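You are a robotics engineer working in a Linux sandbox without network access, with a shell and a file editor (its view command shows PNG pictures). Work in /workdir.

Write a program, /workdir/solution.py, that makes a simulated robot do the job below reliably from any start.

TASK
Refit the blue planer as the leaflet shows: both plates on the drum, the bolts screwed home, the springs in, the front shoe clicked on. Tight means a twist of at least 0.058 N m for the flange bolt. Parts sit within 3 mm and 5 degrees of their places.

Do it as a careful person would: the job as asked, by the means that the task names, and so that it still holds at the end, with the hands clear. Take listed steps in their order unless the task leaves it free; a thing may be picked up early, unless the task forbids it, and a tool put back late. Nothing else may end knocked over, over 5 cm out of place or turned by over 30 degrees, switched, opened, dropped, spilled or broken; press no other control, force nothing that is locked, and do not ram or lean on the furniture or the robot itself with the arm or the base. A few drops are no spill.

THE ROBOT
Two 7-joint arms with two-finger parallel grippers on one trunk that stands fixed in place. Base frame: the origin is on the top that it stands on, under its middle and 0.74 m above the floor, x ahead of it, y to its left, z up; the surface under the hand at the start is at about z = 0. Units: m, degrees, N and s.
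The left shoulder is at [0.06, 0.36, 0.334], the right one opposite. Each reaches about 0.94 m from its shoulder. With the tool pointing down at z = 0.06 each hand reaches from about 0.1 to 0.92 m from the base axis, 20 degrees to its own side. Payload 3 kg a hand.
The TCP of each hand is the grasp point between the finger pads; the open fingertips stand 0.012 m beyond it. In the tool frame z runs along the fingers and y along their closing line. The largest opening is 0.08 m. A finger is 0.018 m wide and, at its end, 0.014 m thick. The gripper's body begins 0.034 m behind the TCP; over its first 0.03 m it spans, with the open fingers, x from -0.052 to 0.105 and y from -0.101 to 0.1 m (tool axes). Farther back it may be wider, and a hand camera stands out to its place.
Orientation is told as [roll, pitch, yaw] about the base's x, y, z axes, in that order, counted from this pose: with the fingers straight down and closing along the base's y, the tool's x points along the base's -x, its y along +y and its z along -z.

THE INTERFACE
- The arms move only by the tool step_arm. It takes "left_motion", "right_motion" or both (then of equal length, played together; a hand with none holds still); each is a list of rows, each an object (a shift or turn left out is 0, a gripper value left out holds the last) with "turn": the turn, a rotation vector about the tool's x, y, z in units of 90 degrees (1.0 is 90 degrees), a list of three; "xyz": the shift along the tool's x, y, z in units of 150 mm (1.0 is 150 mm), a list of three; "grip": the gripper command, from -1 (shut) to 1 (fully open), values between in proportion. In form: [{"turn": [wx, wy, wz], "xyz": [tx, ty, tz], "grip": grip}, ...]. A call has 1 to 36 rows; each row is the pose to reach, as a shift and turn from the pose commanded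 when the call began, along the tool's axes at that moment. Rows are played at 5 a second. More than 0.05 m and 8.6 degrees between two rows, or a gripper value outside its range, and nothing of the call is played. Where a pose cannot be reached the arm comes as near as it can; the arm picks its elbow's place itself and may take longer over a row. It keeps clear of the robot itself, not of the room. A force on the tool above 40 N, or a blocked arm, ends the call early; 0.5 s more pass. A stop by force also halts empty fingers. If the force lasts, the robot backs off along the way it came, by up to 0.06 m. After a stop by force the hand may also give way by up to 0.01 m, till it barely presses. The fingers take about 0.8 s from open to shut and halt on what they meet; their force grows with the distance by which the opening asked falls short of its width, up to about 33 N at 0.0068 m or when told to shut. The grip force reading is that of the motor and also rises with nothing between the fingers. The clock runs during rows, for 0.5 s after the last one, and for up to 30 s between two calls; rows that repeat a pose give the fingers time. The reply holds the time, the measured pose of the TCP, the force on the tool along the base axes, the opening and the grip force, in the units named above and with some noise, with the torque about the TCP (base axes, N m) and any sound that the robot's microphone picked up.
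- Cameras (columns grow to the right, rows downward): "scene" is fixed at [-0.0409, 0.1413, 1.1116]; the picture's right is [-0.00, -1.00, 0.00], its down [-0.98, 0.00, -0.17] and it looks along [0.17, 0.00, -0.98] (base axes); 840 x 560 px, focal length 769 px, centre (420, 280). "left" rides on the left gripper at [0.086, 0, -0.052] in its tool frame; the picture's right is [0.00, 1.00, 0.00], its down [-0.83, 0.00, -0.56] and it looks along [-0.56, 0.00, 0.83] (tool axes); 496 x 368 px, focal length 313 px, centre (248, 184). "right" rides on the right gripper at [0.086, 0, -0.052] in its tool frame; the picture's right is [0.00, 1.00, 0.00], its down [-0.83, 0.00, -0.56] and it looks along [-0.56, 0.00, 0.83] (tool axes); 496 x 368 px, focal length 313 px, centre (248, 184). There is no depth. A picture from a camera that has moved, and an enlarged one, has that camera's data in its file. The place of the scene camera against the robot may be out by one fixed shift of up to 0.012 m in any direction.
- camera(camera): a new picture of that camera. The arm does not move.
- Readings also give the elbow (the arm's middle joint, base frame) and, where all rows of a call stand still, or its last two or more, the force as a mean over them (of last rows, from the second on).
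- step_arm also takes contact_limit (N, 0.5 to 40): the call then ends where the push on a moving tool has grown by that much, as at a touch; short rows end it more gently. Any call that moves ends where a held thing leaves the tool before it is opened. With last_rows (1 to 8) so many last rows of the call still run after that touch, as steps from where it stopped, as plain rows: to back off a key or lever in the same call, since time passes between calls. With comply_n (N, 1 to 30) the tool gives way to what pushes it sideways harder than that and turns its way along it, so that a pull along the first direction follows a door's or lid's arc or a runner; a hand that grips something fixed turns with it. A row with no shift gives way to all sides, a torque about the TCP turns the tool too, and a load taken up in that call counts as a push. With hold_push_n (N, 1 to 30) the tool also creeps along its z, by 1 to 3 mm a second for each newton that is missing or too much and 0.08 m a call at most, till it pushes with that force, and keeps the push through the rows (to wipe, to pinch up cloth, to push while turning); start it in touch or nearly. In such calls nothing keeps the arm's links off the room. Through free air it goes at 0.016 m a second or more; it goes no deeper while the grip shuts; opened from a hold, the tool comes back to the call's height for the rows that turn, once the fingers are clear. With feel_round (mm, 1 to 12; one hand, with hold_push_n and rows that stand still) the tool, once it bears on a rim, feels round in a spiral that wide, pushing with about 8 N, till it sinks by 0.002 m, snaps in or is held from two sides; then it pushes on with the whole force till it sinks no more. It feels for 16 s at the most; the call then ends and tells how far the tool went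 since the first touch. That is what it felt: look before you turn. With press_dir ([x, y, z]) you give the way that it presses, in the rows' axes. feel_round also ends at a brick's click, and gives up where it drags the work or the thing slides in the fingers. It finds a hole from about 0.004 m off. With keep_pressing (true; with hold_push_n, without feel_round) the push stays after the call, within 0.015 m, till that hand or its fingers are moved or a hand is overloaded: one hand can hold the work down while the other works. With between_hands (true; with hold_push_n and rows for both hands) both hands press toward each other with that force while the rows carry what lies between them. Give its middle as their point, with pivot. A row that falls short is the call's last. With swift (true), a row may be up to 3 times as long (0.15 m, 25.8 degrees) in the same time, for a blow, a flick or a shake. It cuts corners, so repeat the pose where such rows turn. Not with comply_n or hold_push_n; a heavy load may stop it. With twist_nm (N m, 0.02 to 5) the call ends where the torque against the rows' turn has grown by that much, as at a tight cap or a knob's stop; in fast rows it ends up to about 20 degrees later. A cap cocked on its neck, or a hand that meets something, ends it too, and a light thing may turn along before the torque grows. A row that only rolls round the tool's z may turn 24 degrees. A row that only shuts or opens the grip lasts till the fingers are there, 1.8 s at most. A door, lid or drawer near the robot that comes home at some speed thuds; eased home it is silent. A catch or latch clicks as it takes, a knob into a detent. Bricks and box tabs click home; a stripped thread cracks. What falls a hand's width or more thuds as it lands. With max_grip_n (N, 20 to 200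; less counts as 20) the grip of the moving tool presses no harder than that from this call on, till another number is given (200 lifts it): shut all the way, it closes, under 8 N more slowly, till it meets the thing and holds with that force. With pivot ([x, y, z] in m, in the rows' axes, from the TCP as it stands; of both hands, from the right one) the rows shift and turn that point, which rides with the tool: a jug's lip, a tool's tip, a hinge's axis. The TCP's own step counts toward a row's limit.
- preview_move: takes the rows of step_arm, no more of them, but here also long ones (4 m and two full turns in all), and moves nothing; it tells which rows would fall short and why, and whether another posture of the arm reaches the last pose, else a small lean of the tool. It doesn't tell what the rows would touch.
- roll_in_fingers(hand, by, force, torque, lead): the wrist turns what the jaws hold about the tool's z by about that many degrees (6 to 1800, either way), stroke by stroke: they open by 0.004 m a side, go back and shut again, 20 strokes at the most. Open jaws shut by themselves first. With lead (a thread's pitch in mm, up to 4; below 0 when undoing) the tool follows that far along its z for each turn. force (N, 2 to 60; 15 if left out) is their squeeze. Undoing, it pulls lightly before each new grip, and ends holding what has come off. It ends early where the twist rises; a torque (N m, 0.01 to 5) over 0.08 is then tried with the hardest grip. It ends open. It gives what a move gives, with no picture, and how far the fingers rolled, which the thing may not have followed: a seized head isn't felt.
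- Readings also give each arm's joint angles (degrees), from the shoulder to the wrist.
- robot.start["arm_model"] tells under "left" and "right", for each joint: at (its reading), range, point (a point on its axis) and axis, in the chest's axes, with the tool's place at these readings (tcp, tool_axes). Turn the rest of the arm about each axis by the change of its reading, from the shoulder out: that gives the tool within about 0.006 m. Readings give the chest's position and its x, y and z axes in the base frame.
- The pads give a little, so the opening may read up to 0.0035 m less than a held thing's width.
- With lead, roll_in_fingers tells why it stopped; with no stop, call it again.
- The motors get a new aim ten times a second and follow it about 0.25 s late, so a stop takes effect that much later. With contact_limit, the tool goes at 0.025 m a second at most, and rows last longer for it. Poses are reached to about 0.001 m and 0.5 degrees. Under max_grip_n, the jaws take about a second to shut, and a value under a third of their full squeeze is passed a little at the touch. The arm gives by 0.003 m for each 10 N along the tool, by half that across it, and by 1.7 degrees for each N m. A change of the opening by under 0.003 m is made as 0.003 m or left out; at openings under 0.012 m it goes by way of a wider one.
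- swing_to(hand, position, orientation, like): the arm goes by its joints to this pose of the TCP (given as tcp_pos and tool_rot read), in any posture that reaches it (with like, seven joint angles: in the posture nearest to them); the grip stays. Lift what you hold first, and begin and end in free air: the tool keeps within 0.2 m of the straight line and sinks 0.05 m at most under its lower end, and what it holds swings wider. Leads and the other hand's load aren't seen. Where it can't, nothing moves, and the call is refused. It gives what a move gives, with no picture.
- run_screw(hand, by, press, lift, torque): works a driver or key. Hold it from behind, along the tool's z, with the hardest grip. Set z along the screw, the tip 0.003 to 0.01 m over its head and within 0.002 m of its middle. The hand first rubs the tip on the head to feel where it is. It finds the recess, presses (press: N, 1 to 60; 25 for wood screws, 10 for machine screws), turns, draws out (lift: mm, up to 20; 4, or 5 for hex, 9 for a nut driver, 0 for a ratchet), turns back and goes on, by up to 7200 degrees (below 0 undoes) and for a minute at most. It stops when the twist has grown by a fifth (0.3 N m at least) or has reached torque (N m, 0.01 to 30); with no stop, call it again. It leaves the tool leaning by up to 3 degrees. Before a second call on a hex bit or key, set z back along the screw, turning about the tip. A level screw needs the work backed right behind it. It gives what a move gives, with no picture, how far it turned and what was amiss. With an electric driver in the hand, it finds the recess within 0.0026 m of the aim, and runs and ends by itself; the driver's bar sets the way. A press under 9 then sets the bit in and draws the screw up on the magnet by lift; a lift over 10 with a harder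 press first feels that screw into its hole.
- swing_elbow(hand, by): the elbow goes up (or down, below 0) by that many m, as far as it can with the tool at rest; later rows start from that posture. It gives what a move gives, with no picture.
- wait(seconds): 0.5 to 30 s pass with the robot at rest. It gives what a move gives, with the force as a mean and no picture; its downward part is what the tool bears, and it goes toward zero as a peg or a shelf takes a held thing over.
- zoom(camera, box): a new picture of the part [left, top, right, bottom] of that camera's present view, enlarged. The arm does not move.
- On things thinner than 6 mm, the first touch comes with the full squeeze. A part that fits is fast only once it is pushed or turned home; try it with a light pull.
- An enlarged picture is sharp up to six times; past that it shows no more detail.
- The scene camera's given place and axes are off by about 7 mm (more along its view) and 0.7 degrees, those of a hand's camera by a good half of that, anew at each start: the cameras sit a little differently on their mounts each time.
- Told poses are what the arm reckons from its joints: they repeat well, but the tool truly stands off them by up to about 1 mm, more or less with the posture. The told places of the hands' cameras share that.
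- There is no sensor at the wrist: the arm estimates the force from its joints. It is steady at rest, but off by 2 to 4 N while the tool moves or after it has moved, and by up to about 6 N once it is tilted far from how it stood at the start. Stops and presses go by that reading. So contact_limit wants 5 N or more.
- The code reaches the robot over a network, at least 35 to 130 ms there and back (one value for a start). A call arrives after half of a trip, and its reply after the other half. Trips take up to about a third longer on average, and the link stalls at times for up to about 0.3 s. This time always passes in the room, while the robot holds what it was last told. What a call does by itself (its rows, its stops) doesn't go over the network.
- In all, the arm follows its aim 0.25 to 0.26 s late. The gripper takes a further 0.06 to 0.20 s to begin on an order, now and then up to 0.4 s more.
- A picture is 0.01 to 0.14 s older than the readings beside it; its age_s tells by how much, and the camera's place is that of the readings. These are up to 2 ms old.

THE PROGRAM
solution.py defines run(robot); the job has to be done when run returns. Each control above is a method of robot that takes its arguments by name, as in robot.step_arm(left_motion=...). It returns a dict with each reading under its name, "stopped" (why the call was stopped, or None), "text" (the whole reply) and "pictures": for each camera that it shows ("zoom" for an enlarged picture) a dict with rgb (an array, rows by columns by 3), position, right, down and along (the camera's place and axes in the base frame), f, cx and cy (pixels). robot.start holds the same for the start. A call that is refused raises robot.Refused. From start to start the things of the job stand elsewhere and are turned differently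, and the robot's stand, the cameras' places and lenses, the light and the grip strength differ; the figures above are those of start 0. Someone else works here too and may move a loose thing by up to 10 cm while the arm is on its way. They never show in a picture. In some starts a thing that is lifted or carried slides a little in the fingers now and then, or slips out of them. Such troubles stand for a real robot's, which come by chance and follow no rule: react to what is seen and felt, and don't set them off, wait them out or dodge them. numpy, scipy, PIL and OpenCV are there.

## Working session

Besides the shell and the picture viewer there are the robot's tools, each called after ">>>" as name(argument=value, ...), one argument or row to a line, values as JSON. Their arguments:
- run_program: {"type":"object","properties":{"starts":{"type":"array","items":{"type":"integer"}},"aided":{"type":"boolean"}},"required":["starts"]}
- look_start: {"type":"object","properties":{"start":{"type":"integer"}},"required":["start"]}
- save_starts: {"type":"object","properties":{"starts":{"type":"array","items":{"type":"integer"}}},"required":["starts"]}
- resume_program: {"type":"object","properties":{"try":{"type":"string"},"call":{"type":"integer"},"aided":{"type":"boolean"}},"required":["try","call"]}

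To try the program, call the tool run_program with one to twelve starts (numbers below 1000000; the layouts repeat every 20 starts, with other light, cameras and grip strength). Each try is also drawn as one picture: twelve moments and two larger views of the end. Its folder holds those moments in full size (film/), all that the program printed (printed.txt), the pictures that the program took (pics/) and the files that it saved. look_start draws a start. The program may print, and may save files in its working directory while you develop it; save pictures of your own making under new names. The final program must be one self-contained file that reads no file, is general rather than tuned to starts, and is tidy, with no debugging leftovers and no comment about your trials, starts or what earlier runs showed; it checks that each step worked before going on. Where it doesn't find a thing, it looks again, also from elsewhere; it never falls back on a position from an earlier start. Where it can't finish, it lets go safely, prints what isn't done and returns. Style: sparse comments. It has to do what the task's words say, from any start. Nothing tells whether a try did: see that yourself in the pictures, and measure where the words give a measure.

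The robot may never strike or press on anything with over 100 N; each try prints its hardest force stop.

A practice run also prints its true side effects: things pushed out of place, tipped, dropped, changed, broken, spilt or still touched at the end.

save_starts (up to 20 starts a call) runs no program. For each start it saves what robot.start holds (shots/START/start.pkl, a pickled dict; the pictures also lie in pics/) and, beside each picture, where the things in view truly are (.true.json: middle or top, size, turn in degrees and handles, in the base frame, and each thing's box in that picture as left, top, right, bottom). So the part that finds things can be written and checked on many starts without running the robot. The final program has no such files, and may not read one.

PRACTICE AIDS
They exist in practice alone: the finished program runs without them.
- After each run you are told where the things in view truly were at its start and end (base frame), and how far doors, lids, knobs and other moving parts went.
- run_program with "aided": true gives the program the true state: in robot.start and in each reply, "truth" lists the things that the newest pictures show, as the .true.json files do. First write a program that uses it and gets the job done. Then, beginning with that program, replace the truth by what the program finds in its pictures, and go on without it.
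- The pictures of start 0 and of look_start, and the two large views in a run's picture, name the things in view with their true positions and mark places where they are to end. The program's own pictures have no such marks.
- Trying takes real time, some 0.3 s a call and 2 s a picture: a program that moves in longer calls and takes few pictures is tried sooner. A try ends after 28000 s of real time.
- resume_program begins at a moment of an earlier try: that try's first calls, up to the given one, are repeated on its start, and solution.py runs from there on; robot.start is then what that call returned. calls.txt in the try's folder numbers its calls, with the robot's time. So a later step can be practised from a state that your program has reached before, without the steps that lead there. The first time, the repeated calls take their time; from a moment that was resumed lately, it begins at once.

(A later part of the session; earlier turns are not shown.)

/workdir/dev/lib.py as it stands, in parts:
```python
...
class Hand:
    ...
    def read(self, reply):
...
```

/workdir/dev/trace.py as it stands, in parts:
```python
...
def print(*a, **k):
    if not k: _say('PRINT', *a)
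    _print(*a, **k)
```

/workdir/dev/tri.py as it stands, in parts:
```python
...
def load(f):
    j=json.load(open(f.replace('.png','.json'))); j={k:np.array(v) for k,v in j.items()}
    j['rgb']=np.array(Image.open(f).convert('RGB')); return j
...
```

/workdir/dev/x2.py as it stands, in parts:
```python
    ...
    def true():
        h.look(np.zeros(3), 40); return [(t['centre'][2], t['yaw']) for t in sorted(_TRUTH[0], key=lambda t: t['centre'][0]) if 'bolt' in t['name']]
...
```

```bash
cd /workdir && cat src/09*.py; cat dev/trace.py dev/rec.py dev/noscrew.py dev/fake.py dev/snap.py dev/sum.sh dev/build.sh
```

```text
# ---------------------------------------------------------------- handling the parts

TIP_PROFILE = np.array([(8.8, 3.6), (7.4, 7.1), (3.8, 8.6)])
HOVER, TIGHT = 32, 0.1


def leaning(tilt, depth):
    """The tool's pose over a part's top, tilted about the closing line, with the fingers reaching this deep."""
    a = math.radians(abs(tilt))
    return at(z=(TIP_PROFILE @ [math.sin(a), math.cos(a)]).max() - depth) @ ry(tilt) @ DOWN @ at(z=-3.4)


def swerve(tool):
    """How far the tool is from pointing down with its camera toward the robot."""
    return angle(tool[:3, 2], -UP) + 0.06 * abs(heading(-tool[:3, 0]))


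def grips(thing):
    """Ways to take a part: how awkward each is, the tool's pose, and the part's pose in the shut hand."""
    kind, found = thing.kind, []
    yaws, tilts = range(0, 360, min(kind.symmetry, 180)), range(-30, 31, 10)
    # Closing fingers turn a bolt onto its flats and right a spring, so these may be met askew.
    skews, asides, shorts = {
        BOLT: ([(0, 0), (0, 9), (0, -9), (0, 18), (0, -18)], (0,), (0,)),
        SPRING: ([(0, 0), (6, 0), (-6, 0), (12, 0), (-12, 0)], (0, 2, -2), (0, 1.5)),
    }.get(kind, ([(0, 0)], (0, 7, -7, 14, -14), (0, 1, 2.4)))
    if kind.symmetry < 90 and thing.tilt > 40:
        yaws, tilts = heading(thing.pose[2]) + np.array([0, 180]), range(-80, 81, 4)
        skews, asides, shorts = [(0, 0)], span(7, 1), (0,)
    for yaw, tilt, (roll, spin), aside, short in product(yaws, tilts, skews, asides, shorts):
        hold = at(x=aside) @ leaning(tilt, kind.depth - short)
        tool = thing.pose @ rz(yaw + spin) @ at(z=-3) @ rx(roll) @ at(z=3) @ hold
        if -tool[2, 2] > 0.67:
            cost = (0.3 * swerve(tool) + 0.5 * abs(tilt) + abs(roll) + 0.3 * abs(spin)
                    + 30 * abs(aside) / kind.radius + 6 * short)
            found.append((cost, tool, inv(rz(yaw) @ hold)))
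    return found


def entry(kind, seat):
    """The pose in which a part is let go: plates lean to clear the rear sole, bolts stand on their thread."""
    if kind in PLATES:
        edge = at(0, -kind.width / 2, -kind.height)
        return seat @ edge @ rx(17) @ inv(edge)
    return at(z=BOLT_TRAVEL * (kind is BOLT)) @ seat


def turning(tool, axis, by, step=15):
    """Poses that turn the tool about an upright line through a point."""
    count = max(1, math.ceil(abs(by) / step))
    return [at(*axis) @ rz(by * (i + 1) / count) @ at(*-axis) @ tool for i in range(count)]


def in_place(thing, seat, beside, above, turn):
    """Whether a part is within these mm and degrees of a seat."""
    kind = thing.kind
    off = thing.middle - carry(seat, kind.middle)
    yaw = (heading(thing.pose[:3, 0]) + kind.symmetry / 2) % kind.symmetry - kind.symmetry / 2
    return (np.hypot(*off[:2]) < beside and off[2] < above and thing.tilt < turn
            and (kind.symmetry < 90 or abs(yaw) < turn))


class Fitter(Scout):
    """Carries the parts to their seats and makes them fast."""

    def __init__(self, robot):
        super().__init__(robot)
        self.source = None

    def seated(self):
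        return [thing for thing in self.things if thing.seated]

    def settings(self, kind, seat, held):
        """Tool poses that bring the held part to its seat, each with the poses to follow."""
        short = at(z={BOLT: 0, SPRING: 3, SHOE: 2}.get(kind, 7))
        tools = [entry(kind, seat) @ rz(a) @ inv(held) for a in range(0, 360, 15 if kind is BOLT else kind.symmetry)]
        for tool in sorted(tools, key=lambda T: swerve(at(z=0) @ rz(-30 * (kind is BOLT)) @ T)):
            then = [tool] + (turning(tool, seat[:3, 3], -60) if kind is BOLT else [])
            if (all(room(short @ T, kind.width + 4, self.seated()) > 0.5 for T in then)
                    and self.can_reach(at(z=HOVER) @ tool, then)):
                yield tool, then

    def choices(self, things, seat):
        """Grips with room for the hand, both where the part lies and at its seat; the roomiest first."""
        ways, failed = [(thing, way) for thing in things for way in grips(thing)], set()
        ways.sort(key=lambda w: w[1][0])
        for spare, least in ((7, 2.0), (5.5, 1.0), (4, 0.2)):
            for thing, (_, tool, held) in ways:
                opening, turn = thing.kind.width + spare, (id(thing), *tool[:3, :3].round(1).ravel())
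                if turn in failed or room(tool, opening, [t for t in self.things if t is not thing]) < least:
                    continue
                if self.can_reach(at(z=HOVER) @ tool, [tool]) and any(self.settings(thing.kind, seat, held)):
                    yield thing, tool, held, opening
                failed.add(turn)

    def holds(self, kind):
        return -3.5 < self.hand.opening - kind.width < 1.5

    def pick(self, thing, tool, opening):
        hand, kind = self.hand, thing.kind
        grip, before = inv(thing.pose) @ tool, thing.middle
        self.look_again(thing)
        tool = at(*thing.middle - before) @ tool if kind.symmetry < 90 else thing.pose @ grip
        hand.move(at(z=kind.depth + 8) @ tool, speed=60, opening=opening)
        if hand.feel(tool, 6, 20) and hand.tool[2, 3] - tool[2, 3] > 2:
            raise Trouble(f'the fingers met something on their way to the {kind.name}')
        hand.grip(0)
        if not self.holds(kind):
            raise Trouble(f'the {kind.name} was not gripped')
        self.things.remove(thing)
        self.source = tool
        hand.move(at(z=HOVER) @ hand.aim, speed=40)

    def in_hand(self, kind, held):
        """The part's pose in the fingers."""
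        hand = self.hand
        if not self.holds(kind):
            raise Trouble(f'the {kind.name} has left the fingers')
        view = hand.look(carry(hand.tool @ held, kind.shape.corners), 5)
        view, pad = view.suited(kind.shape, carry(hand.tool @ held, kind.middle)), at(z=9)

        def place(x):
            return inv(hand.mount) @ pad @ twist(x) @ inv(pad) @ held

        x = refine([(view, kind.shape, place, view.fingers())], [0.3, 0.1, 0.3, 0.5, 1, 0.5],
                   kind.grain * np.array([0.7, 0.4, 0.25, 0.15]))
        self.note = x, view.support(kind.shape, place(x), view.fingers()) / kind.least
        return hand.mount @ place(x)

    def insert(self, kind, seat, held):
        """Bring the held part into its seat and let go of it."""
        hand = self.hand
        tool, then = next(self.settings(kind, seat, held), (None, None))
        if tool is None:
            raise NoWay(f'the {kind.name} cannot be brought to its seat')
        part = tool @ held
        self.travel(at(z=HOVER + 10 * (kind is SHOE)) @ tool, then)
        held = self.in_hand(kind, held)
        self.register(Thing(kind, hand.tool @ held))
        tool = part @ inv(held)
        clear, short = {BOLT: (9, 2.5), SPRING: (12, 5), SHOE: (30, 5)}.get(kind, (11, 8))
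        hand.move(at(z=clear) @ tool, speed=60)
        hand.feel(at(z=-2) @ tool, 5.5, 10)
        if hand.tool[2, 3] - tool[2, 3] > short and kind not in PLATES:
            hand.feel_round(3)
        if hand.tool[2, 3] - tool[2, 3] > short:
            raise Trouble(f'the {kind.name} did not go in')
        if kind is BOLT:
            hand.move(at(z=-1) @ hand.aim)
            hand.play(turning(hand.aim, seat[:3, 3], -60, 7.5))
        hand.grip(kind.width + 4)
        self.source = None
        hand.move(hand.aim @ at(z=-HOVER) if kind in PLATES else at(z=HOVER) @ hand.aim, speed=50)

    def screw(self, bolt, seat):
        """Turn a started bolt home, a sixth of a turn at a time; True if it came tight."""
        hand, top = self.hand, min(bolt.pose[2, 3], seat[2, 3] + BOLT_TRAVEL)

        def tool(yaw, top):
            return at(*seat[:2, 3], max(top, seat[2, 3])) @ rz(yaw) @ leaning(0, BOLT.depth)

        for start in (30, -150):
            stroke = [tool(start - a, 0) for a in (0, 30, 60)]
            if self.can_reach(at(z=HOVER) @ stroke[0], stroke):
                break
        yaw = start - (start + 5 - heading(bolt.pose[:3, 0])) % 60 + 5
        self.travel(tool(yaw, top + 12), stroke, 16)
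        if hand.feel(tool(yaw, top), 6, 15) and hand.tool[2, 3] > tool(yaw, top + 2)[2, 3]:
            raise Trouble('the fingers met something on their way to the bolt')
        for _ in range(38):
            by = max(10, yaw - start + 60)
            tight = hand.roll(by, TIGHT)
            if tight:
                break
            yaw, top = yaw - by + 60, top - by / 360
            hand.play(turning(hand.aim, seat[:3, 3], 40, 20) + [tool(yaw, top)] * 2, 16)
        hand.move(at(z=HOVER) @ hand.aim, speed=50)
        return tight

    def click(self, seat):
        """Press the shoe down with the fingertips; True if it was heard to take."""
        hand = self.hand
        tool = next((T for T in (seat @ rz(a) @ leaning(0, 0) for a in (0, 180, 90, -90))
                     if self.can_reach(at(z=HOVER) @ T, [T])), None)
        if tool is None:
            raise NoWay('the shoe cannot be pressed')
        self.travel(at(z=12) @ tool, [tool], 12)
        hand.feel(at(z=-14) @ tool, 28, 8)
        heard = 'snap' in hand.text or 'click' in hand.text
        hand.move(at(z=HOVER) @ tool, speed=50)
        return heard

    def fetch(self, kind, seat):
        for thing, tool, held, opening in islice(self.choices(self.seek(kind), seat), 12):
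            try:
                self.travel(at(z=HOVER) @ tool, [tool], opening + 14 * (kind.width < 20))
            except NoWay:
                continue
            self.pick(thing, tool, opening)
            return self.insert(kind, seat, held)
        raise NoWay(f'there is no way to grip the {kind.name}')

    def fasten(self, thing, seat):
        """Make a part that lies on its seat fast; the part as it is then seen, if it is home."""
        kind = thing.kind
        if kind is BOLT and in_place(thing, seat, 2.5, 8, 14):
            thing = self.screw(thing, seat) and self.inspect(kind, seat)
        elif kind is SHOE and in_place(thing, seat, 2.5, 5, 5):
            thing = self.click(seat) and self.inspect(kind, seat)
        elif kind in (BOLT, SHOE):
            return None
        return thing if thing and in_place(thing, seat, *((2, 4.5, 8) if kind is SPRING else (1.6, 1.5, 3))) else None

    def recover(self):
        """Put back what is held, draw the hand up and forget where the loose parts were."""
        hand, source, self.source = self.hand, self.source, None
        with suppress(Trouble, self.robot.Refused):
            hand.aim = hand.tool
            if source is not None and hand.opening > 2:
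                hand.move(at(z=HOVER) @ hand.aim, speed=50)
                self.travel(at(z=HOVER) @ source)
                hand.feel(source, 6, 20)
            hand.grip(max(hand.opening, 12) + 4)
            hand.move(at(z=HOVER) @ hand.aim, speed=50)
        self.forget()

    def fit_part(self, kind, seat):
        sides = ['left', 'right'] if kind in (SPRING, SHOE) else ['right', 'left']
        for attempt in range(4):
            try:
                self.bring_out(sides[0])
                thing = self.inspect(kind, seat) if attempt else None
                if thing is None:
                    self.fetch(kind, seat)
                    thing = self.inspect(kind, seat)
                thing = thing and self.fasten(thing, seat)
                if not thing:
                    raise Trouble(f'the {kind.name} is not home')
                thing.seated = True
                return self.things.append(thing)
            except (Trouble, self.robot.Refused) as trouble:
                print(f'Trying again: {trouble}.')
                self.recover()
                if isinstance(trouble, NoWay):
                    sides.reverse()
        raise Trouble(f'the {kind.name} could not be fitted')


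def run(robot):
    fitter = Fitter(robot)
    for kind, seat in SEATS:
        try:
            fitter.fit_part(kind, seat)
        except Trouble as trouble:
            print(trouble)
    fitter.hand.move(raised(fitter.hand.aim, SWING_HEIGHT))


_CLOCK = [0]
_LOG = open('trace.txt', 'w')
def _say(*a): print('%5.0f' % _CLOCK[0], *a, file=_LOG, flush=True)
_read2 = Hand.read
def _tr_read(self, reply):
    _read2(self, reply); _CLOCK[0] = reply.get('clock', 0)
    heard = [l for l in reply['text'].split('\n') if 'heard' in l.lower()]
    if reply['stopped'] or heard: _say('   stop:', str(reply['stopped'])[:90], heard or '', 'at', self.tool[:3, 3], 'F', self.force, 'o %.1f' % self.opening)
Hand.read = _tr_read
_NAMES = {'setting plate': 'setting', 'clamp plate': 'clamp', 'bolt': 'bolt', 'spring': 'spring', 'front shoe': 'front shoe'}
def _true(cell, thing):
    ts = [t for t in _TRUTH[0] or [] if _NAMES[thing.kind.name] in t['name']]
    if not ts: return ''
    cs = [carry(cell.hand.linkage.base, np.array(t['centre']) * 1000) for t in ts]
    k = int(np.argmin([np.linalg.norm(c - thing.middle) for c in cs]))
    return 'err %s tilt %d' % ((thing.middle - cs[k]).round(1), ts[k]['tilt'])
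def _show(cell, r):
    if isinstance(r, Thing):
        cell.hand.read(cell.robot.wait(seconds=0.5)) if 0 else None
        return '%s@%s yaw %.0f tilt %.0f %s' % (r.kind.name, r.middle.round(1), heading(r.pose[:3, 0]), r.tilt, _true(cell, r))
    if isinstance(r, Kind): return r.name
    if isinstance(r, np.ndarray): return str(untwist(r @ DOWN if r[2, 2] < 0 else r).round(1) if r.shape == (4, 4) else r.round(1))
    if isinstance(r, (tuple, list)): return '(' + ', '.join(_show(cell, x) for x in r[:4]) + ')'
    if isinstance(r, float): return '%.1f' % r
    return str(r)[:40]
def _wrap(cls, name, args=True):
    f = getattr(cls, name, None)
    if f is None: return
    def g(self, *a, **k):
        t0 = _time.process_time(); _WORTH.clear()
        try: r = f(self, *a, **k)
        except Exception as e:
            _say(name, _show(self, a) if args else '', 'RAISED', type(e).__name__, e, _WORTH[-3:]); raise
        _say(name, _show(self, a) if args else '', '->', _show(self, r), _WORTH[-3:] or '', '[%.0fs]' % (_time.process_time() - t0), getattr(self, 'note', '') if name == 'in_hand' else '')
        _WORTH.clear()
        return r
    setattr(cls, name, g)
_WORTH = []
_best, _pol = best_of, polish
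def polish(*a):
    r = _pol(*a)
    if _sys._getframe(1).f_code.co_name != '<genexpr>': _WORTH.append(round(r[1], 2))
    return r
def best_of(*a):
    r = _best(*a); _WORTH.append(round(r[1], 2)); return r
for _n in ('bring_out', 'scan', 'look_again', 'click', 'drag', 'rock', 'nudge', 'recover'): _wrap(Fitter, _n)
for _n in ('examine', 'inspect', 'in_hand', 'insert', 'screw'): _wrap(Fitter, _n, False)
_wrap(Fitter, 'pick')
_rebase = Hand.rebase
def _tr_rebase(self, T):
    if self.calibrated: _say('   rebase', T[:3, 3])
    _rebase(self, T)
Hand.rebase = _tr_rebase
_look3 = Hand.look
def _tr_look(self, *a, **k):
    cam, zoom = self.robot.camera, self.robot.zoom
    class R:
        def __getattr__(s, n):
            def call(**kw):
                r = getattr(robot, n)(**kw)
                if r.get('truth'): _TRUTH[0] = r['truth']
                return r
            return call
    robot, self.robot = self.robot, R()
    try: return _look3(self, *a, **k)
    finally: self.robot = robot
Hand.look = _tr_look
_swing = Hand.swing
def _tr_swing(self, q):
    _say('   swing', self.side, q.round()); _swing(self, q)
Hand.swing = _tr_swing
_SNAPS = []
def _snap(cell, tag):
    hands = {s: {k: v for k, v in vars(h).items() if k not in ('robot', 'linkage')} | {'linkage': dict(vars(h.linkage))} for s, h in cell.hands.items()}
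    things = [(t.kind.name, t.pose, t.seated) for t in cell.things]
    _SNAPS.append(dict(tag=tag, clock=_CLOCK[0], hands=hands, things=things, parked=set(cell.parked), side=cell.hand and cell.hand.side))
    _pk.dump(_SNAPS, open('snaps.pkl', 'wb'))
def _snapped(name):
    f = getattr(Fitter, name, None)
    if f is None: return
    def g(self, *a, **k):
        if self.hand: self.hand.read(self.robot.wait(seconds=0.5)); _snap(self, name + ' ' + _show(self, a))
        return f(self, *a, **k)
    setattr(Fitter, name, g)
for _n in ('fetch', 'screw'): _snapped(_n)
def _restore(robot, s):
    kinds = {k.name: k for k in (SETTING, CLAMP, BOLT, SPRING, SHOE)}
    init = Hand.__init__
    def fake(self, robot, side):
        vars(self).update(s['hands'][side]); self.robot = robot
        self.linkage = Linkage.__new__(Linkage); vars(self.linkage).update(s['hands'][side]['linkage'])
    Hand.__init__ = fake
    c = Fitter(robot); Hand.__init__ = init
    c.parked, c.hand = s['parked'], c.hands[s['side']]
    for n, T, seated in s['things']:
        c.things.append(Thing(kinds[n], T)); c.things[-1].seated = seated
    return c
_print = print
def print(*a, **k):
    if not k: _say('PRINT', *a)
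    _print(*a, **k)


import pickle as _pk, time as _time, sys as _sys
_VIEWS = []
_TRUTH = [None]
_look = Hand.look
def _rec_look(self, *a, **k):
    v = _look(self, *a, **k)
    f, tags = _sys._getframe(1), []
    while f and len(tags) < 4:
        tags.append(f.f_code.co_name); f = f.f_back
    _VIEWS.append(dict(side=self.side, tool=v.tool, told=v.told, told_mount=self.told_mount, read=self.tool, aim=self.aim, base=self.linkage.base, calibrated=self.calibrated, opening=v.opening, mount=self.mount, tag='<'.join(tags), note=_NOTE[0], q=self.q, truth=_TRUTH[0]))
    _pk.dump(_VIEWS, open('views.pkl', 'wb'))
    return v
_NOTE = [None]
Hand.look = _rec_look
_read = Hand.read
def _rec_read(self, reply):
    _read(self, reply)
    if reply.get('truth'): _TRUTH[0] = reply['truth']
Hand.read = _rec_read
np.set_printoptions(precision=2, suppress=True, linewidth=160)
_fasten = Fitter.fasten
def _quick(self, thing, seat):
    if thing.kind is BOLT: return thing if in_place(thing, seat, 2.5, 8, 14) else None
    return _fasten(self, thing, seat)
Fitter.fasten = _quick
from off import *
LAY={0:(144,200),1:(244,200),2:(194,250),3:(244,350),4:(194,250),5:(194,250),6:(244,200),7:(244,200),8:(244,250),9:(244,100),10:(194,200),11:(244,150),12:(194,150),13:(244,300),14:(144,150),15:(244,250),16:(244,100),17:(144,200),18:(244,300),19:(244,100)}
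class FR:
    Refused=RuntimeError
    def __init__(s,n): s.start=pickle.load(open(f'/workdir/shots/{n}/start.pkl','rb'))
def cell_for(n, side, xy=None, cls=None):
    c=(cls or Cell)(FR(n)); x0,y0=xy or LAY[n]
    for h in c.hands.values():
        h.rebase(at(x0+133,y0-240,152)); h.q=PARKING[2 if h.side!=side else 0]; h.aim=h.tool=h.linkage.frames(h.q)[2]
    c.hand=c.hands[side]
    return c
def why(c,q):
    linkage=c.hand.linkage
    column, arm, hand = linkage.balls(q)
    other = next(h for h in c.hands.values() if h is not c.hand)
    others = np.vstack(other.linkage.balls(other.q))
    post, moving = np.c_[carry(linkage.base, POST[:, :3]), POST[:, 3]], np.vstack([arm, hand])
    free = np.linalg.norm(outside(arm, np.vstack([FIXTURES, KEEP_OUT])).clip(0), axis=0) - arm[:, 3:]
    return dict(q=q.round(),slack=round(linkage.slack(q)),free=round(free.min()),others=round(apart(moving,others)),post=round(apart(moving,post)),own=round(apart(moving[7:],column)))
# snap.py RUNDIR [index] : list snapshots, or write dev/state.py for resume
import sys, pickle, base64
d = sys.argv[1]; S = pickle.load(open(d + '/snaps.pkl', 'rb'))
calls = [l.split() for l in open(d + '/calls.txt')]
def num(s): return min((c for c in calls if c[3] == 'wait'), key=lambda c: abs(float(c[1]) - s['clock']))[0]
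if len(sys.argv) < 3:
    for i, s in enumerate(S): print(i, 'call', num(s), s['tag'][:90])
else:
    s = S[int(sys.argv[2])]
    open('/workdir/dev/state.py', 'w').write("import base64 as _b64\n_STATE = _pk.loads(_b64.b64decode(%r))\n" % base64.b64encode(pickle.dumps(s)))
    print('call', num(s), s['tag'][:90])
#!/bin/bash
# sum.sh NNN [pattern]: short trace of each start of a run
for d in $(ls -d /workdir/runs/$1_start* | sort -V); do echo "== $(basename $d)"; grep -E "${2:-PRINT|RAISED|None  \[|heard|left the tool}" $d/trace.txt | grep -vE "bring_out|insert  ->|scan \(|pick \(.*-> None|look_again.*-> None" | cut -c1-${3:-200}; done
#!/bin/bash
# build.sh [extra files...] : concatenates src/*.py (+ extras) into solution.py ; lib.py = src only
cd /workdir; cat src/*.py > dev/lib.py; cat src/*.py "$@" > solution.py
```

```bash
cd /workdir && cat dev/off.py | head -60; ls shots/0 shots/0/pics; python3 - <<'E'
import json,glob
LAY={0:(144,200),1:(244,200),2:(194,250),3:(244,350),4:(194,250),5:(194,250),6:(244,200),7:(244,200),8:(244,250),9:(244,100),10:(194,200),11:(244,150),12:(194,150),13:(244,300),14:(144,150),15:(244,250),16:(244,100),17:(144,200),18:(244,300),19:(244,100)}
f=sorted(glob.glob('shots/0/**/*scene*.true.json',recursive=True))[0]
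print(open(f).read()[:1800])
E
```

```text
import sys; sys.path.insert(0,'/workdir/dev')
from lib import *
import lib, pickle, glob, json, time, os
from PIL import Image, ImageDraw
np.set_printoptions(precision=2, suppress=True, linewidth=160)
class FakeHand:
    def __init__(s, side): s.side, s.mount, s.told_mount = side, MOUNT, MOUNT
def load_run(d, shared=True):
    meta = pickle.load(open(d + '/views.pkl', 'rb'))
    fs = [f for f in sorted(glob.glob(d + '/pics/*.png')) if not os.path.basename(f).startswith('000_') and 'scene' not in f]
    hands = {s: FakeHand(s) for s in ('left', 'right')}
    out = []
    for m, f in zip(meta, fs):
        pic = json.load(open(f[:-4] + '.json')); pic['rgb'] = np.array(Image.open(f).convert('RGB'))
        h = hands[m['side']] if shared else FakeHand(m['side'])
        h.mount, h.told_mount, h.planer, h.base = m['mount'], m.get('told_mount', MOUNT), m.get('planer'), m.get('base')
        v = View(pic, h, m.get('told', m['tool'] @ MOUNT), m['opening']); v.tag, v.file, v.meta, v.note = m['tag'], f, m, m.get('note')
        out.append(v)
    return out
def draw(v, items, k=1, text=None):
    im = cv2.resize(v.rgb, None, fx=k, fy=k, interpolation=cv2.INTER_CUBIC)
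    for shape, T, col in items:
        _, uv, _, _ = v.edges(shape, inv(v.camera) @ T, v.fingers() if shape not in getattr(lib,'PADS',{}).values() else [])
        for u in (uv + 0.5) * k - 0.5: cv2.circle(im, (int(round(u[0])), int(round(u[1]))), 0 if k < 2 else 1, col, -1)
    if text: cv2.putText(im, text, (4, 14), 0, 0.45, (255, 255, 0), 1)
    return im
def sheet(ims, cols, out='/workdir/view/a.png', scale=1.0):
    ims = [cv2.resize(i, None, fx=scale, fy=scale, interpolation=cv2.INTER_AREA) if scale != 1 else i for i in ims]
    h, w = max(i.shape[0] for i in ims), max(i.shape[1] for i in ims)
    S = np.zeros((h * -(-len(ims) // cols), w * cols, 3), np.uint8)
    for j, i in enumerate(ims): S[j // cols * h:j // cols * h + i.shape[0], j % cols * w:j % cols * w + i.shape[1]] = i
    Image.fromarray(S).save(out)
shots/0:
pics
start.pkl

shots/0/pics:
000_left.json
000_left.png
000_left.true.json
000_right.json
000_right.png
000_right.true.json
000_scene.json
000_scene.png
000_scene.true.json
{"time_s": 0.0, "things": [{"name": "setting plate", "centre": [0.144, 0.2, 0.021], "size": [0.024, 0.079, 0.002], "yaw": -90.0, "tilt": 0, "foot_top_z": [0.02, 0.023], "box": [374, 257, 390, 311]}, {"name": "drum clamp plate", "centre": [0.144, 0.148, 0.022], "size": [0.027, 0.079, 0.004], "yaw": -90.0, "tilt": 0, "foot_top_z": [0.02, 0.024], "box": [408, 256, 427, 310]}, {"name": "shoe spring", "centre": [0.147, -0.101, 0.014], "size": [0.014, 0.014, 0.017], "yaw": -87.0, "tilt": 0, "foot_top_z": [0.006, 0.023], "box": [582, 274, 593, 285]}, {"name": "shoe spring", "centre": [0.163, -0.071, 0.014], "size": [0.014, 0.014, 0.017], "yaw": -90.0, "tilt": 0, "foot_top_z": [0.006, 0.023], "box": [561, 264, 572, 275]}, {"name": "flange bolt", "centre": [0.091, 0.134, 0.007], "size":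 [0.014, 0.014, 0.018], "yaw": -62.0, "tilt": 102, "foot_top_z": [-0.004, 0.019], "box": [422, 314, 434, 327]}, {"name": "flange bolt", "centre": [0.161, 0.105, 0.022], "size": [0.014, 0.014, 0.018], "yaw": -90.0, "tilt": 0, "foot_top_z": [0.013, 0.031], "box": [442, 266, 452, 276]}, {"name": "flange bolt", "centre": [0.146, 0.081, 0.022], "size": [0.014, 0.014, 0.018], "yaw": -90.0, "tilt": 0, "foot_top_z": [0.013, 0.031], "box": [459, 276, 468, 286]}, {"name": "front shoe", "centre": [0.14, -0.2, 0.014], "size": [0.058, 0.081, 0.033], "yaw": -84.0, "tilt": 42, "foot_top_z": [-0.018, 0.045], "box": [642, 254, 680, 310]}, {"name": "planer leaflet", "centre": [0.477, 0.329, 0.133], "size": [0.42, 0.193, 0.265], "yaw": -83.0, "tilt": 0, "foot_top_z": [0.0, 0.265], "box": [125, 0, 441, 151]}]}
```

```bash
cd /workdir && cat > dev/lay.py <<'E'
import json,glob,numpy as np
LAY={0:(144,200),1:(244,200),2:(194,250),3:(244,350),4:(194,250),5:(194,250),6:(244,200),7:(244,200),8:(244,250),9:(244,100),10:(194,200),11:(244,150),12:(194,150),13:(244,300),14:(144,150),15:(244,250),16:(244,100),17:(144,200),18:(244,300),19:(244,100)}
def things(n):
    seen={}
    for cam in ('scene','left','right'):
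        for t in json.load(open(f'/workdir/shots/{n}/pics/000_{cam}.true.json'))['things']:
            seen[(t['name'],tuple(t['centre']))]=t
    x0,y0=LAY[n]
    for t in seen.values(): t['p']=np.array(t['centre'])*1000-[x0+133,y0-240,152]
    return list(seen.values())
if __name__=='__main__':
  for n in range(20):
    s=f'{n:2d} {LAY[n]} '
    for t in things(n):
        k={'shoe spring':'S','flange bolt':'B','front shoe':'SHOE','setting plate':'set','drum clamp plate':'cl'}.get(t['name'])
        if k: s+='%s(%d,%d,%d y%d t%d) '%(k,*t['p'],t['yaw'],t['tilt'])
    print(s)
E
python3 dev/lay.py; dev/build.sh dev/rec.py dev/trace.py
```

```text
 0 (144, 200) set(-133,240,-131 y-90 t0) cl(-133,188,-130 y-90 t0) S(-130,-61,-138 y-87 t0) S(-114,-31,-138 y-90 t0) B(-186,174,-145 y-62 t102) B(-116,145,-130 y-90 t0) B(-131,121,-130 y-90 t0) SHOE(-137,-160,-138 y-84 t42) 
 1 (244, 200) set(-133,240,-131 y-90 t0) cl(-133,188,-130 y-90 t0) S(-152,-31,-138 y-90 t0) S(-114,-31,-138 y-90 t0) B(-146,145,-130 y-90 t0) B(-116,145,-130 y-90 t0) B(-131,121,-130 y-90 t0) SHOE(-133,-89,-127 y-90 t0) 
 2 (194, 250) set(-133,240,-131 y-90 t0) cl(-133,188,-130 y-90 t0) S(-152,-31,-138 y-90 t0) S(-114,-31,-138 y-90 t0) B(-146,145,-130 y-90 t0) B(-116,145,-130 y-90 t0) B(-126,105,-133 y66 t0) SHOE(-133,-89,-127 y-90 t0) 
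 3 (244, 350) set(-133,240,-131 y-90 t0) cl(-133,188,-130 y-90 t0) S(-152,-31,-138 y-90 t0) B(-146,145,-130 y-90 t0) B(-116,145,-130 y-90 t0) B(-131,121,-130 y-90 t0) SHOE(-67,-209,-135 y109 t0) 
 4 (194, 250) set(-133,240,-131 y-90 t0) cl(-133,188,-130 y-90 t0) S(-152,-31,-138 y-90 t0) S(-114,-31,-138 y-90 t0) B(-146,145,-130 y-90 t0) B(-116,145,-130 y-90 t0) B(-111,110,-130 y29 t7) SHOE(-133,-89,-127 y-90 t0) 
 5 (194, 250) set(-133,240,-131 y-90 t0) cl(-133,188,-130 y-90 t0) S(-152,-31,-138 y-90 t0) S(-113,-32,-138 y-108 t0) B(-146,145,-130 y-90 t0) B(-116,145,-130 y-90 t0) B(-131,121,-130 y-90 t0) SHOE(-147,-129,-134 y-105 t51) 
 6 (244, 200) set(-133,240,-131 y-90 t0) cl(-133,188,-130 y-90 t0) S(-127,-61,-138 y-88 t0) S(-114,-31,-138 y-90 t0) B(-146,145,-130 y-90 t0) B(-116,145,-130 y-90 t0) B(-131,121,-130 y-90 t0) SHOE(-126,-145,-132 y-179 t8) 
 7 (244, 200) set(-133,240,-131 y-90 t0) cl(-133,188,-130 y-90 t0) S(-114,-31,-138 y-90 t0) B(-146,145,-130 y-90 t0) B(-116,145,-130 y-90 t0) B(-138,110,-130 y-34 t6) SHOE(-138,-163,-138 y-87 t42) 
 8 (244, 250) set(-133,240,-131 y-90 t0) cl(-133,188,-130 y-90 t0) S(-152,-31,-138 y-90 t0) S(-115,-30,-138 y-86 t0) B(-146,145,-130 y-90 t0) B(-116,145,-130 y-90 t0) B(-131,121,-130 y-90 t0) SHOE(-125,-153,-138 y99 t42) 
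 9 (244, 100) set(-133,240,-131 y-90 t0) cl(-133,188,-130 y-90 t0) S(-152,-30,-138 y-83 t0) S(-114,-31,-138 y-90 t0) B(-146,145,-130 y-90 t0) B(-116,145,-130 y-90 t0) B(-131,121,-130 y-90 t0) SHOE(-133,-89,-127 y-90 t0) 
10 (194, 200) set(-133,240,-131 y-90 t0) cl(-133,188,-130 y-90 t0) S(-152,-31,-138 y-90 t0) S(-114,-31,-138 y-90 t0) B(-146,145,-130 y-90 t0) B(-116,145,-130 y-90 t0) B(-131,121,-130 y-90 t0) SHOE(-133,-89,-127 y-90 t0) 
11 (244, 150) set(-133,240,-131 y-90 t0) cl(-133,188,-130 y-90 t0) S(-152,-31,-138 y-90 t0) S(-114,-31,-138 y-90 t0) B(-146,145,-130 y-90 t0) B(-116,145,-130 y-90 t0) B(-131,121,-130 y-90 t0) SHOE(-60,-255,-135 y36 t0) 
12 (194, 150) set(-133,240,-131 y-90 t0) cl(-133,188,-130 y-90 t0) S(-157,-52,-138 y-103 t0) S(-106,-55,-138 y-84 t0) B(-146,145,-130 y-90 t0) B(-116,145,-130 y-90 t0) B(-131,121,-130 y-90 t0) SHOE(-134,-147,-134 y-168 t42) 
13 (244, 300) set(-133,240,-131 y-90 t0) cl(-133,188,-130 y-90 t0) S(-152,-59,-138 y-76 t0) S(-111,-53,-138 y-69 t0) B(-146,145,-130 y-90 t0) B(-116,145,-130 y-90 t0) B(-131,121,-130 y-90 t0) SHOE(-150,-154,-135 y113 t0) 
14 (144, 150) set(-133,240,-131 y-90 t0) cl(-133,188,-130 y-90 t0) S(-152,-31,-138 y-90 t0) S(-114,-31,-138 y-90 t0) B(-146,145,-130 y-90 t0) B(-116,145,-130 y-90 t0) B(-131,121,-130 y-90 t0) SHOE(-133,-89,-127 y-90 t0) 
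15 (244, 250) set(-133,240,-131 y-90 t0) cl(-133,188,-130 y-90 t0) S(-152,-31,-138 y-90 t0) S(-114,-31,-138 y-90 t0) B(-146,145,-130 y-90 t0) B(-116,145,-130 y-90 t0) B(-131,121,-130 y-90 t0) SHOE(-136,-177,-135 y73 t0) 
16 (244, 100) set(-133,240,-131 y-90 t0) cl(-133,188,-130 y-90 t0) S(-154,-56,-138 y-80 t0) S(-114,-31,-138 y-90 t0) B(-146,145,-130 y-90 t0) B(-116,145,-130 y-90 t0) B(-131,121,-130 y-90 t0) SHOE(-136,-146,-134 y133 t51) 
17 (144, 200) set(-133,240,-131 y-90 t0) cl(-133,188,-130 y-90 t0) SHOE(-135,-153,-135 y68 t0) 
18 (244, 300) set(-133,240,-131 y-90 t0) cl(-133,188,-130 y-90 t0) S(-152,-31,-138 y-90 t0) S(-133,-62,-138 y-79 t0) B(-146,145,-130 y-90 t0) B(-116,145,-130 y-90 t0) B(-131,121,-130 y-90 t0) SHOE(-145,-142,-134 y96 t51) 
19 (244, 100) set(-133,240,-131 y-90 t0) cl(-133,188,-130 y-90 t0) S(-166,-9,-138 y12 t0) S(-114,-31,-138 y-90 t0) B(-146,145,-130 y-90 t0) B(-116,145,-130 y-90 t0) B(-131,121,-130 y-90 t0) SHOE(-133,-89,-127 y-90 t0) 
```

>>> run_program(
  starts=[9,14],
)

```text
start 9: the program ran to its end; ended at 1221 s after 515 calls; force stops 1, the hardest at 40 N; side effects: none; picture: runs/035_start9/film.png
truly, at the start (base frame, m): setting plate middle [0.244, 0.1, 0.021], turned -90.0 degrees; drum clamp plate middle [0.244, 0.048, 0.022], turned -90.0 degrees; shoe spring middle [0.225, -0.17, 0.014], turned -83.0 degrees; shoe spring middle [0.263, -0.171, 0.014], turned -90.0 degrees; flange bolt middle [0.231, 0.005, 0.022], turned -90.0 degrees; flange bolt middle [0.261, 0.005, 0.022], turned -90.0 degrees; flange bolt middle [0.246, -0.019, 0.022], turned -90.0 degrees; front shoe middle [0.244, -0.229, 0.025], turned -90.0 degrees; planer leaflet middle [0.594, 0.138, 0.133], turned -91.0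 degrees
truly, at the end (base frame, m): setting plate middle [0.377, -0.14, 0.153], turned -90.0 degrees; drum clamp plate middle [0.377, -0.14, 0.156], turned -90.0 degrees; shoe spring middle [0.355, -0.196, 0.147], turned -111.0 degrees; shoe spring middle [0.399, -0.196, 0.147], turned -70.0 degrees; flange bolt middle [0.404, -0.14, 0.155], turned -74.0 degrees; flange bolt middle [0.35, -0.14, 0.155], turned -71.0 degrees; flange bolt middle [0.377, -0.14, 0.155], turned -77.0 degrees; front shoe middle [0.377, -0.196, 0.149], turned -90.0 degrees; pivot nut middle [0.377, -0.52, 0.049], turned -90.0 degrees

start 14: the program ran to its end; ended at 1360 s after 614 calls; force stops 0; side effects: none; picture: runs/035_start14/film.png
truly, at the start (base frame, m): setting plate middle [0.144, 0.15, 0.021], turned -90.0 degrees; drum clamp plate middle [0.144, 0.098, 0.022], turned -90.0 degrees; shoe spring middle [0.125, -0.121, 0.014], turned -90.0 degrees; shoe spring middle [0.163, -0.121, 0.014], turned -90.0 degrees; flange bolt middle [0.131, 0.055, 0.022], turned -90.0 degrees; flange bolt middle [0.161, 0.055, 0.022], turned -90.0 degrees; flange bolt middle [0.146, 0.031, 0.022], turned -90.0 degrees; front shoe middle [0.144, -0.179, 0.025], turned -90.0 degrees; planer leaflet middle [0.508, 0.275, 0.133], turned -87.0 degrees
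truly, at the end (base frame, m): setting plate middle [0.277, -0.09, 0.153], turned -90.0 degrees; drum clamp plate middle [0.277, -0.09, 0.156], turned -90.0 degrees; shoe spring middle [0.255, -0.146, 0.147], turned -110.0 degrees; shoe spring middle [0.299, -0.146, 0.147], turned -71.0 degrees; flange bolt middle [0.25, -0.09, 0.155], turned -73.0 degrees; flange bolt middle [0.277, -0.09, 0.155], turned 89.0 degrees; flange bolt middle [0.304, -0.09, 0.155], turned -73.0 degrees; front shoe middle [0.277, -0.146, 0.149], turned -90.0 degrees; pivot nut middle [0.277, -0.47, 0.049], turned -90.0 degrees
Trying again: the right arm was stopped: stopped in row 4 (right hand): the held thing left the tool; the commanded pose is now the measured one.
```

```bash
cd /workdir && cut -c1-220 runs/035_start14/trace.txt | grep -v "rebase\|swing" | head -90; ls runs/035_start14
```

```text
   27 bring_out (right) -> None  [6s] 
   42 examine  -> clamp plate@[-132.9  188.2 -130.4] yaw 0 tilt 0  [0.91, 1.38, 0.74] [5s] 
   64 examine  -> setting plate@[-132.8  240.1 -130.8] yaw -0 tilt 0  [1.41, 1.02, 0.62] [4s] 
   78 examine  -> bolt@[-115.5  145.  -130.1] yaw -0 tilt 0  [0.63, 1.54] [6s] 
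   94 examine  -> bolt@[-145.8  145.3 -130. ] yaw -0 tilt 0  [0.42, 1.59] [5s] 
  114 examine  -> bolt@[-130.6  120.6 -130. ] yaw -0 tilt 0  [0.66, 1.55] [6s] 
  114 scan ([-133.  185. -140.]) -> None  [25s] 
  125 look_again (setting plate@[-132.8  240.  -130.9] yaw -0 tilt 0 ) -> None [1.37, 1.39] [0s] 
  132 pick (setting plate@[-132.8  240.  -130.9] yaw -0 tilt 0 , [-132.8  240.1 -121.9    0.     0.    -0.1], 31.1) -> None  [0s] 
  136 in_hand  -> [ 0.6 -0.1  7.9 -0.3 -0.1 -0.1]  [0s] (array([ 0.63, -0.06,  0.18, -0.26, -0.14, -0.11]), 1.3791190528318076)
  139    stop: stopped in row 6 (right hand): the force on the tool changed by as much as was asked; the   at [ 0.75 -2.56 17.35] F [-1.4 -0.2  0.1] o 22.9
  142 insert  -> None  [0s] 
  147 inspect  -> setting plate@[0.5 0.4 1.3] yaw -0 tilt 0  [1.38] [0s] 
  147 bring_out (right) -> None  [0s] 
  153 look_again (clamp plate@[-132.8  188.5 -130. ] yaw 0 tilt 0 ) -> None [1.22, 1.32] [0s] 
  160 pick (clamp plate@[-132.8  188.5 -130. ] yaw 0 tilt 0 , [-132.9  188.2 -122.1   -0.    -0.     0. ], 32.6) -> None  [0s] 
  164 in_hand  -> [-0.3 -0.1  7.  -0.4 -0.3 -0. ]  [0s] (array([-0.28, -0.06,  0.46, -0.4 , -0.34, -0.03]), 1.2973611798096445)
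  167    stop: stopped in row 7 (right hand): the force on the tool changed by as much as was asked; the   at [-0.76 -3.16 17.27] F [-1.9  0.8  1.5] o 25.9
  170 insert  -> None  [0s] 
  175 inspect  -> clamp plate@[0.  0.2 3.9] yaw -0 tilt 0  [1.41] [0s] 
  175 bring_out (right) -> None  [0s] 
  184 look_again (bolt@[-145.8  145.5 -130.1] yaw -0 tilt 0 ) -> None [1.57, 1.59] [0s] 
  190 pick (bolt@[-145.8  145.5 -130.1] yaw -0 tilt 0 , [-145.8  145.3 -113.9   -0.     0.    -9.1], 17) -> None  [0s] 
  194 in_hand  -> [ 0.  -0.   6.9 -0.1  0.4  0.4]  [0s] (array([ 0.03, -0.02, -0.38, -0.11,  0.44,  0.39]), 1.3147512720861778)
  198    stop: stopped in row 7 (right hand): the force on the tool changed by as much as was asked; the   at [-27.07   0.38  24.49] F [-1.1  0.1  0.3] o 9.0
  204 insert  -> None  [0s] 
  211 inspect  -> bolt@[-27.1   0.2   8.7] yaw 29 tilt 0  [1.56] [1s] 
  459    stop: the twist at the wrist rose to the torque asked for  at [-27.07   0.11  20.61] F [-1.7  0.3 -1.3] o 16.0
  460 screw  -> True  [0s] 
  465 inspect  -> bolt@[-27.1   0.4   3.8] yaw 17 tilt 0  [1.54] [1s] 
  465 bring_out (right) -> None  [0s] 
  478 look_again (bolt@[-115.7  145.4 -130.1] yaw 0 tilt 0 ) -> None [1.58, 1.56] [0s] 
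  484    stop: stopped in row 4 (right hand): the held thing left the tool; the commanded pose is now the  at [-117.07  144.67  -81.99] F [-1.   0.4  0.1] o 0.0
  484 pick (bolt@[-115.7  145.4 -130.1] yaw 0 tilt 0 , [-117.2  144.5 -113.2   42.1    6.6 -157. ], 17) RAISED Trouble the right arm was stopped: stopped in row 4 (right hand): the held thing left the tool; the commanded
  484 PRINT Trying again: the right arm was stopped: stopped in row 4 (right hand): the held thing left the tool; the commanded pose is now the measured one.
  487 recover () -> None  [0s] 
  487 bring_out (right) -> None  [0s] 
  500 inspect  -> None [0.36] [1s] 
  521 examine  -> bolt@[-114.3  145.5 -130. ] yaw 36 tilt 0  [0.71, 1.55] [7s] 
  558 examine  -> bolt@[-130.6  121.5 -129.8] yaw -0 tilt 0  [0.68, 1.59] [7s] 
  558 scan ([-133.  185. -140.]) -> None  [14s] 
  578 look_again (bolt@[-130.7  121.2 -129.8] yaw -0 tilt 0 ) -> None [1.57, 1.58] [0s] 
  585 pick (bolt@[-130.7  121.2 -129.8] yaw -0 tilt 0 , [-130.6  121.5 -113.7    0.     0.    -9.1], 14) -> None  [0s] 
  588 in_hand  -> [-0.2 -0.1  7.3 -1.8 -0.3 -0.4]  [0s] (array([-0.22, -0.01, -0.  , -1.84, -0.29, -0.42]), 1.4291294092897766)
  592    stop: stopped in row 6 (right hand): the force on the tool changed by as much as was asked; the   at [26.6   0.27 25.51] F [-1.2  1.4  2.3] o 9.0
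  598 insert  -> None  [0s] 
  604 inspect  -> bolt@[27.4  0.3  8.3] yaw 30 tilt 0  [1.62] [1s] 
  851    stop: the twist at the wrist rose to the torque asked for  at [26.6  -0.05 20.33] F [-0.4  1.7 -1.1] o 16.0
  853 screw  -> True  [0s] 
  860 inspect  -> bolt@[27.3  0.3  3.5] yaw 17 tilt 0  [1.61] [1s] 
  860 bring_out (right) -> None  [0s] 
  872 look_again (bolt@[-114.4  145.1 -129.8] yaw 36 tilt 0 ) -> None [1.58, 1.56] [0s] 
  878 pick (bolt@[-114.4  145.1 -129.8] yaw 36 tilt 0 , [-116.   145.  -113.1   42.1    6.6 -157.1], 14) -> None  [0s] 
  887 in_hand  -> [ -2.5   0.1   7.9 -45.7  -0.2 174. ]  [0s] (array([ 0.09,  0.1 , -0.  ,  0.13,  0.57, -0.1 ]), 0.7464266038273175)
  891    stop: stopped in row 6 (right hand): the force on the tool changed by as much as was asked; the   at [ 2.33  1.58 28.47] F [-2.4  0.   1.1] o 8.8
  895    stop: stopped in row 2 (right hand): it sank and bears again, or is held from two sides; the com  at [ 2.13  1.58 27.07] F [-2.  -1.   1.7] o 8.8
  901 insert  -> None  [0s] 
  906 inspect  -> bolt@[-0.   0.1  8.6] yaw 28 tilt 0  [1.59] [1s] 
 1154    stop: the twist at the wrist rose to the torque asked for  at [ 0.21  0.1  19.53] F [-1.1 -0.2 -0.9] o 16.0
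 1156 screw  -> True  [0s] 
 1161 inspect  -> bolt@[-0.1  0.2  3.8] yaw -1 tilt 0  [1.59] [1s] 
 1196 bring_out (left) -> None  [2s] 
 1210 examine  -> front shoe@[-132.8  -89.3 -127.8] yaw -0 tilt 0  [0.39, 0.59, 1.79] [4s] 
 1228 examine  -> spring@[-114.   -31.4 -137.5] yaw -58 tilt 0  [1.46] [3s] 
 1242 examine  -> spring@[-151.9  -31.4 -137.5] yaw 121 tilt 0  [1.46] [3s] 
 1242 scan ([-133.  -55. -140.]) -> None  [11s] 
 1258 look_again (spring@[-151.8  -31.5 -137.5] yaw 121 tilt 0 ) -> None [1.57, 1.47] [0s] 
 1264 pick (spring@[-151.8  -31.5 -137.5] yaw 121 tilt 0 , [-151.6  -30.4 -123.6   -7.3    9.1   15.2], 21) -> None  [0s] 
 1267 in_hand  -> [  -0.1    0.1    5.9    8.6   -7.3 -104.8]  [0s] (array([ 0.27,  0.11,  0.39, -0.42,  0.24, -0.09]), 0.8772665900238396)
 1271    stop: stopped in row 8 (left hand): the force on the tool changed by as much as was asked; the c  at [-20.79 -55.98   9.65] F [ 0.8  1.4 -1. ] o 12.4
 1274 insert  -> None  [0s] 
 1279 inspect  -> spring@[-21.4 -56.3  -4.1] yaw -0 tilt 1  [2.06] [1s] 
 1279 bring_out (left) -> None  [0s] 
 1292 look_again (spring@[-114.5  -31.3 -137.5] yaw -56 tilt 0 ) -> None [1.88, 1.58] [0s] 
 1298 pick (spring@[-114.5  -31.3 -137.5] yaw -56 tilt 0 , [-114.9  -30.3 -123.5   -8.1  -19.2  -11.5], 21) -> None  [0s] 
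 1302 in_hand  -> [ 0.8  0.   5.6  8.2 19.4 44.5]  [0s] (array([-0.03,  0.01, -0.01,  0.19,  0.5 , -0.05]), 0.8323618392288072)
 1306    stop: stopped in row 9 (left hand): the force on the tool changed by as much as was asked; the c  at [ 20.78 -56.09  10.11] F [ 2.  -1.  -0.4] o 12.4
 1309 insert  -> None  [0s] 
 1314 inspect  -> spring@[ 22.6 -56.2  -3.3] yaw 121 tilt 1  [2.1] [1s] 
 1314 bring_out (left) -> None  [0s] 
 1320 look_again (front shoe@[-132.7  -89.  -127.6] yaw -0 tilt 0 ) -> None [1.83, 1.8] [1s] 
 1327 pick (front shoe@[-132.7  -89.  -127.6] yaw -0 tilt 0 , [-132.8  -89.3 -105.3    0.     0.    -0. ], 65) -> None  [1s] 
 1330 in_hand  -> [0.2 0.  6.1 0.1 0.1 0.1]  [0s] (array([0.23, 0.01, 0.06, 0.13, 0.13, 0.11]), 1.8652783803752133)
 1336    stop: stopped in row 16 (left hand): the force on the tool changed by as much as was asked; the   at [  0.46 -56.17  20.51] F [ 1.4  0.3 -1.3] o 57.4
 1339 insert  -> None  [0s] 
 1343 inspect  -> front shoe@[  0.1 -56.2  -2.1] yaw -0 tilt 0  [1.81] [1s] 
 1351    stop: stopped in row 17 (left hand): the force on the tool changed by as much as was asked; the  ['heard: snap'] at [  0.27 -56.12  25.67] F [1.5 1.2 0. ] o 11.7
 1352 click ([  0.  -56.   13.5   0.    0.    0. ]) -> True  [0s] 
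 1357 inspect  -> front shoe@[  0.1 -55.8  -3.5] yaw -0 tilt 0  [1.82] [1s] 
calls.txt
film
film.png
pics
printed.txt
snaps.pkl
solution.py
trace.txt
views.pkl
```

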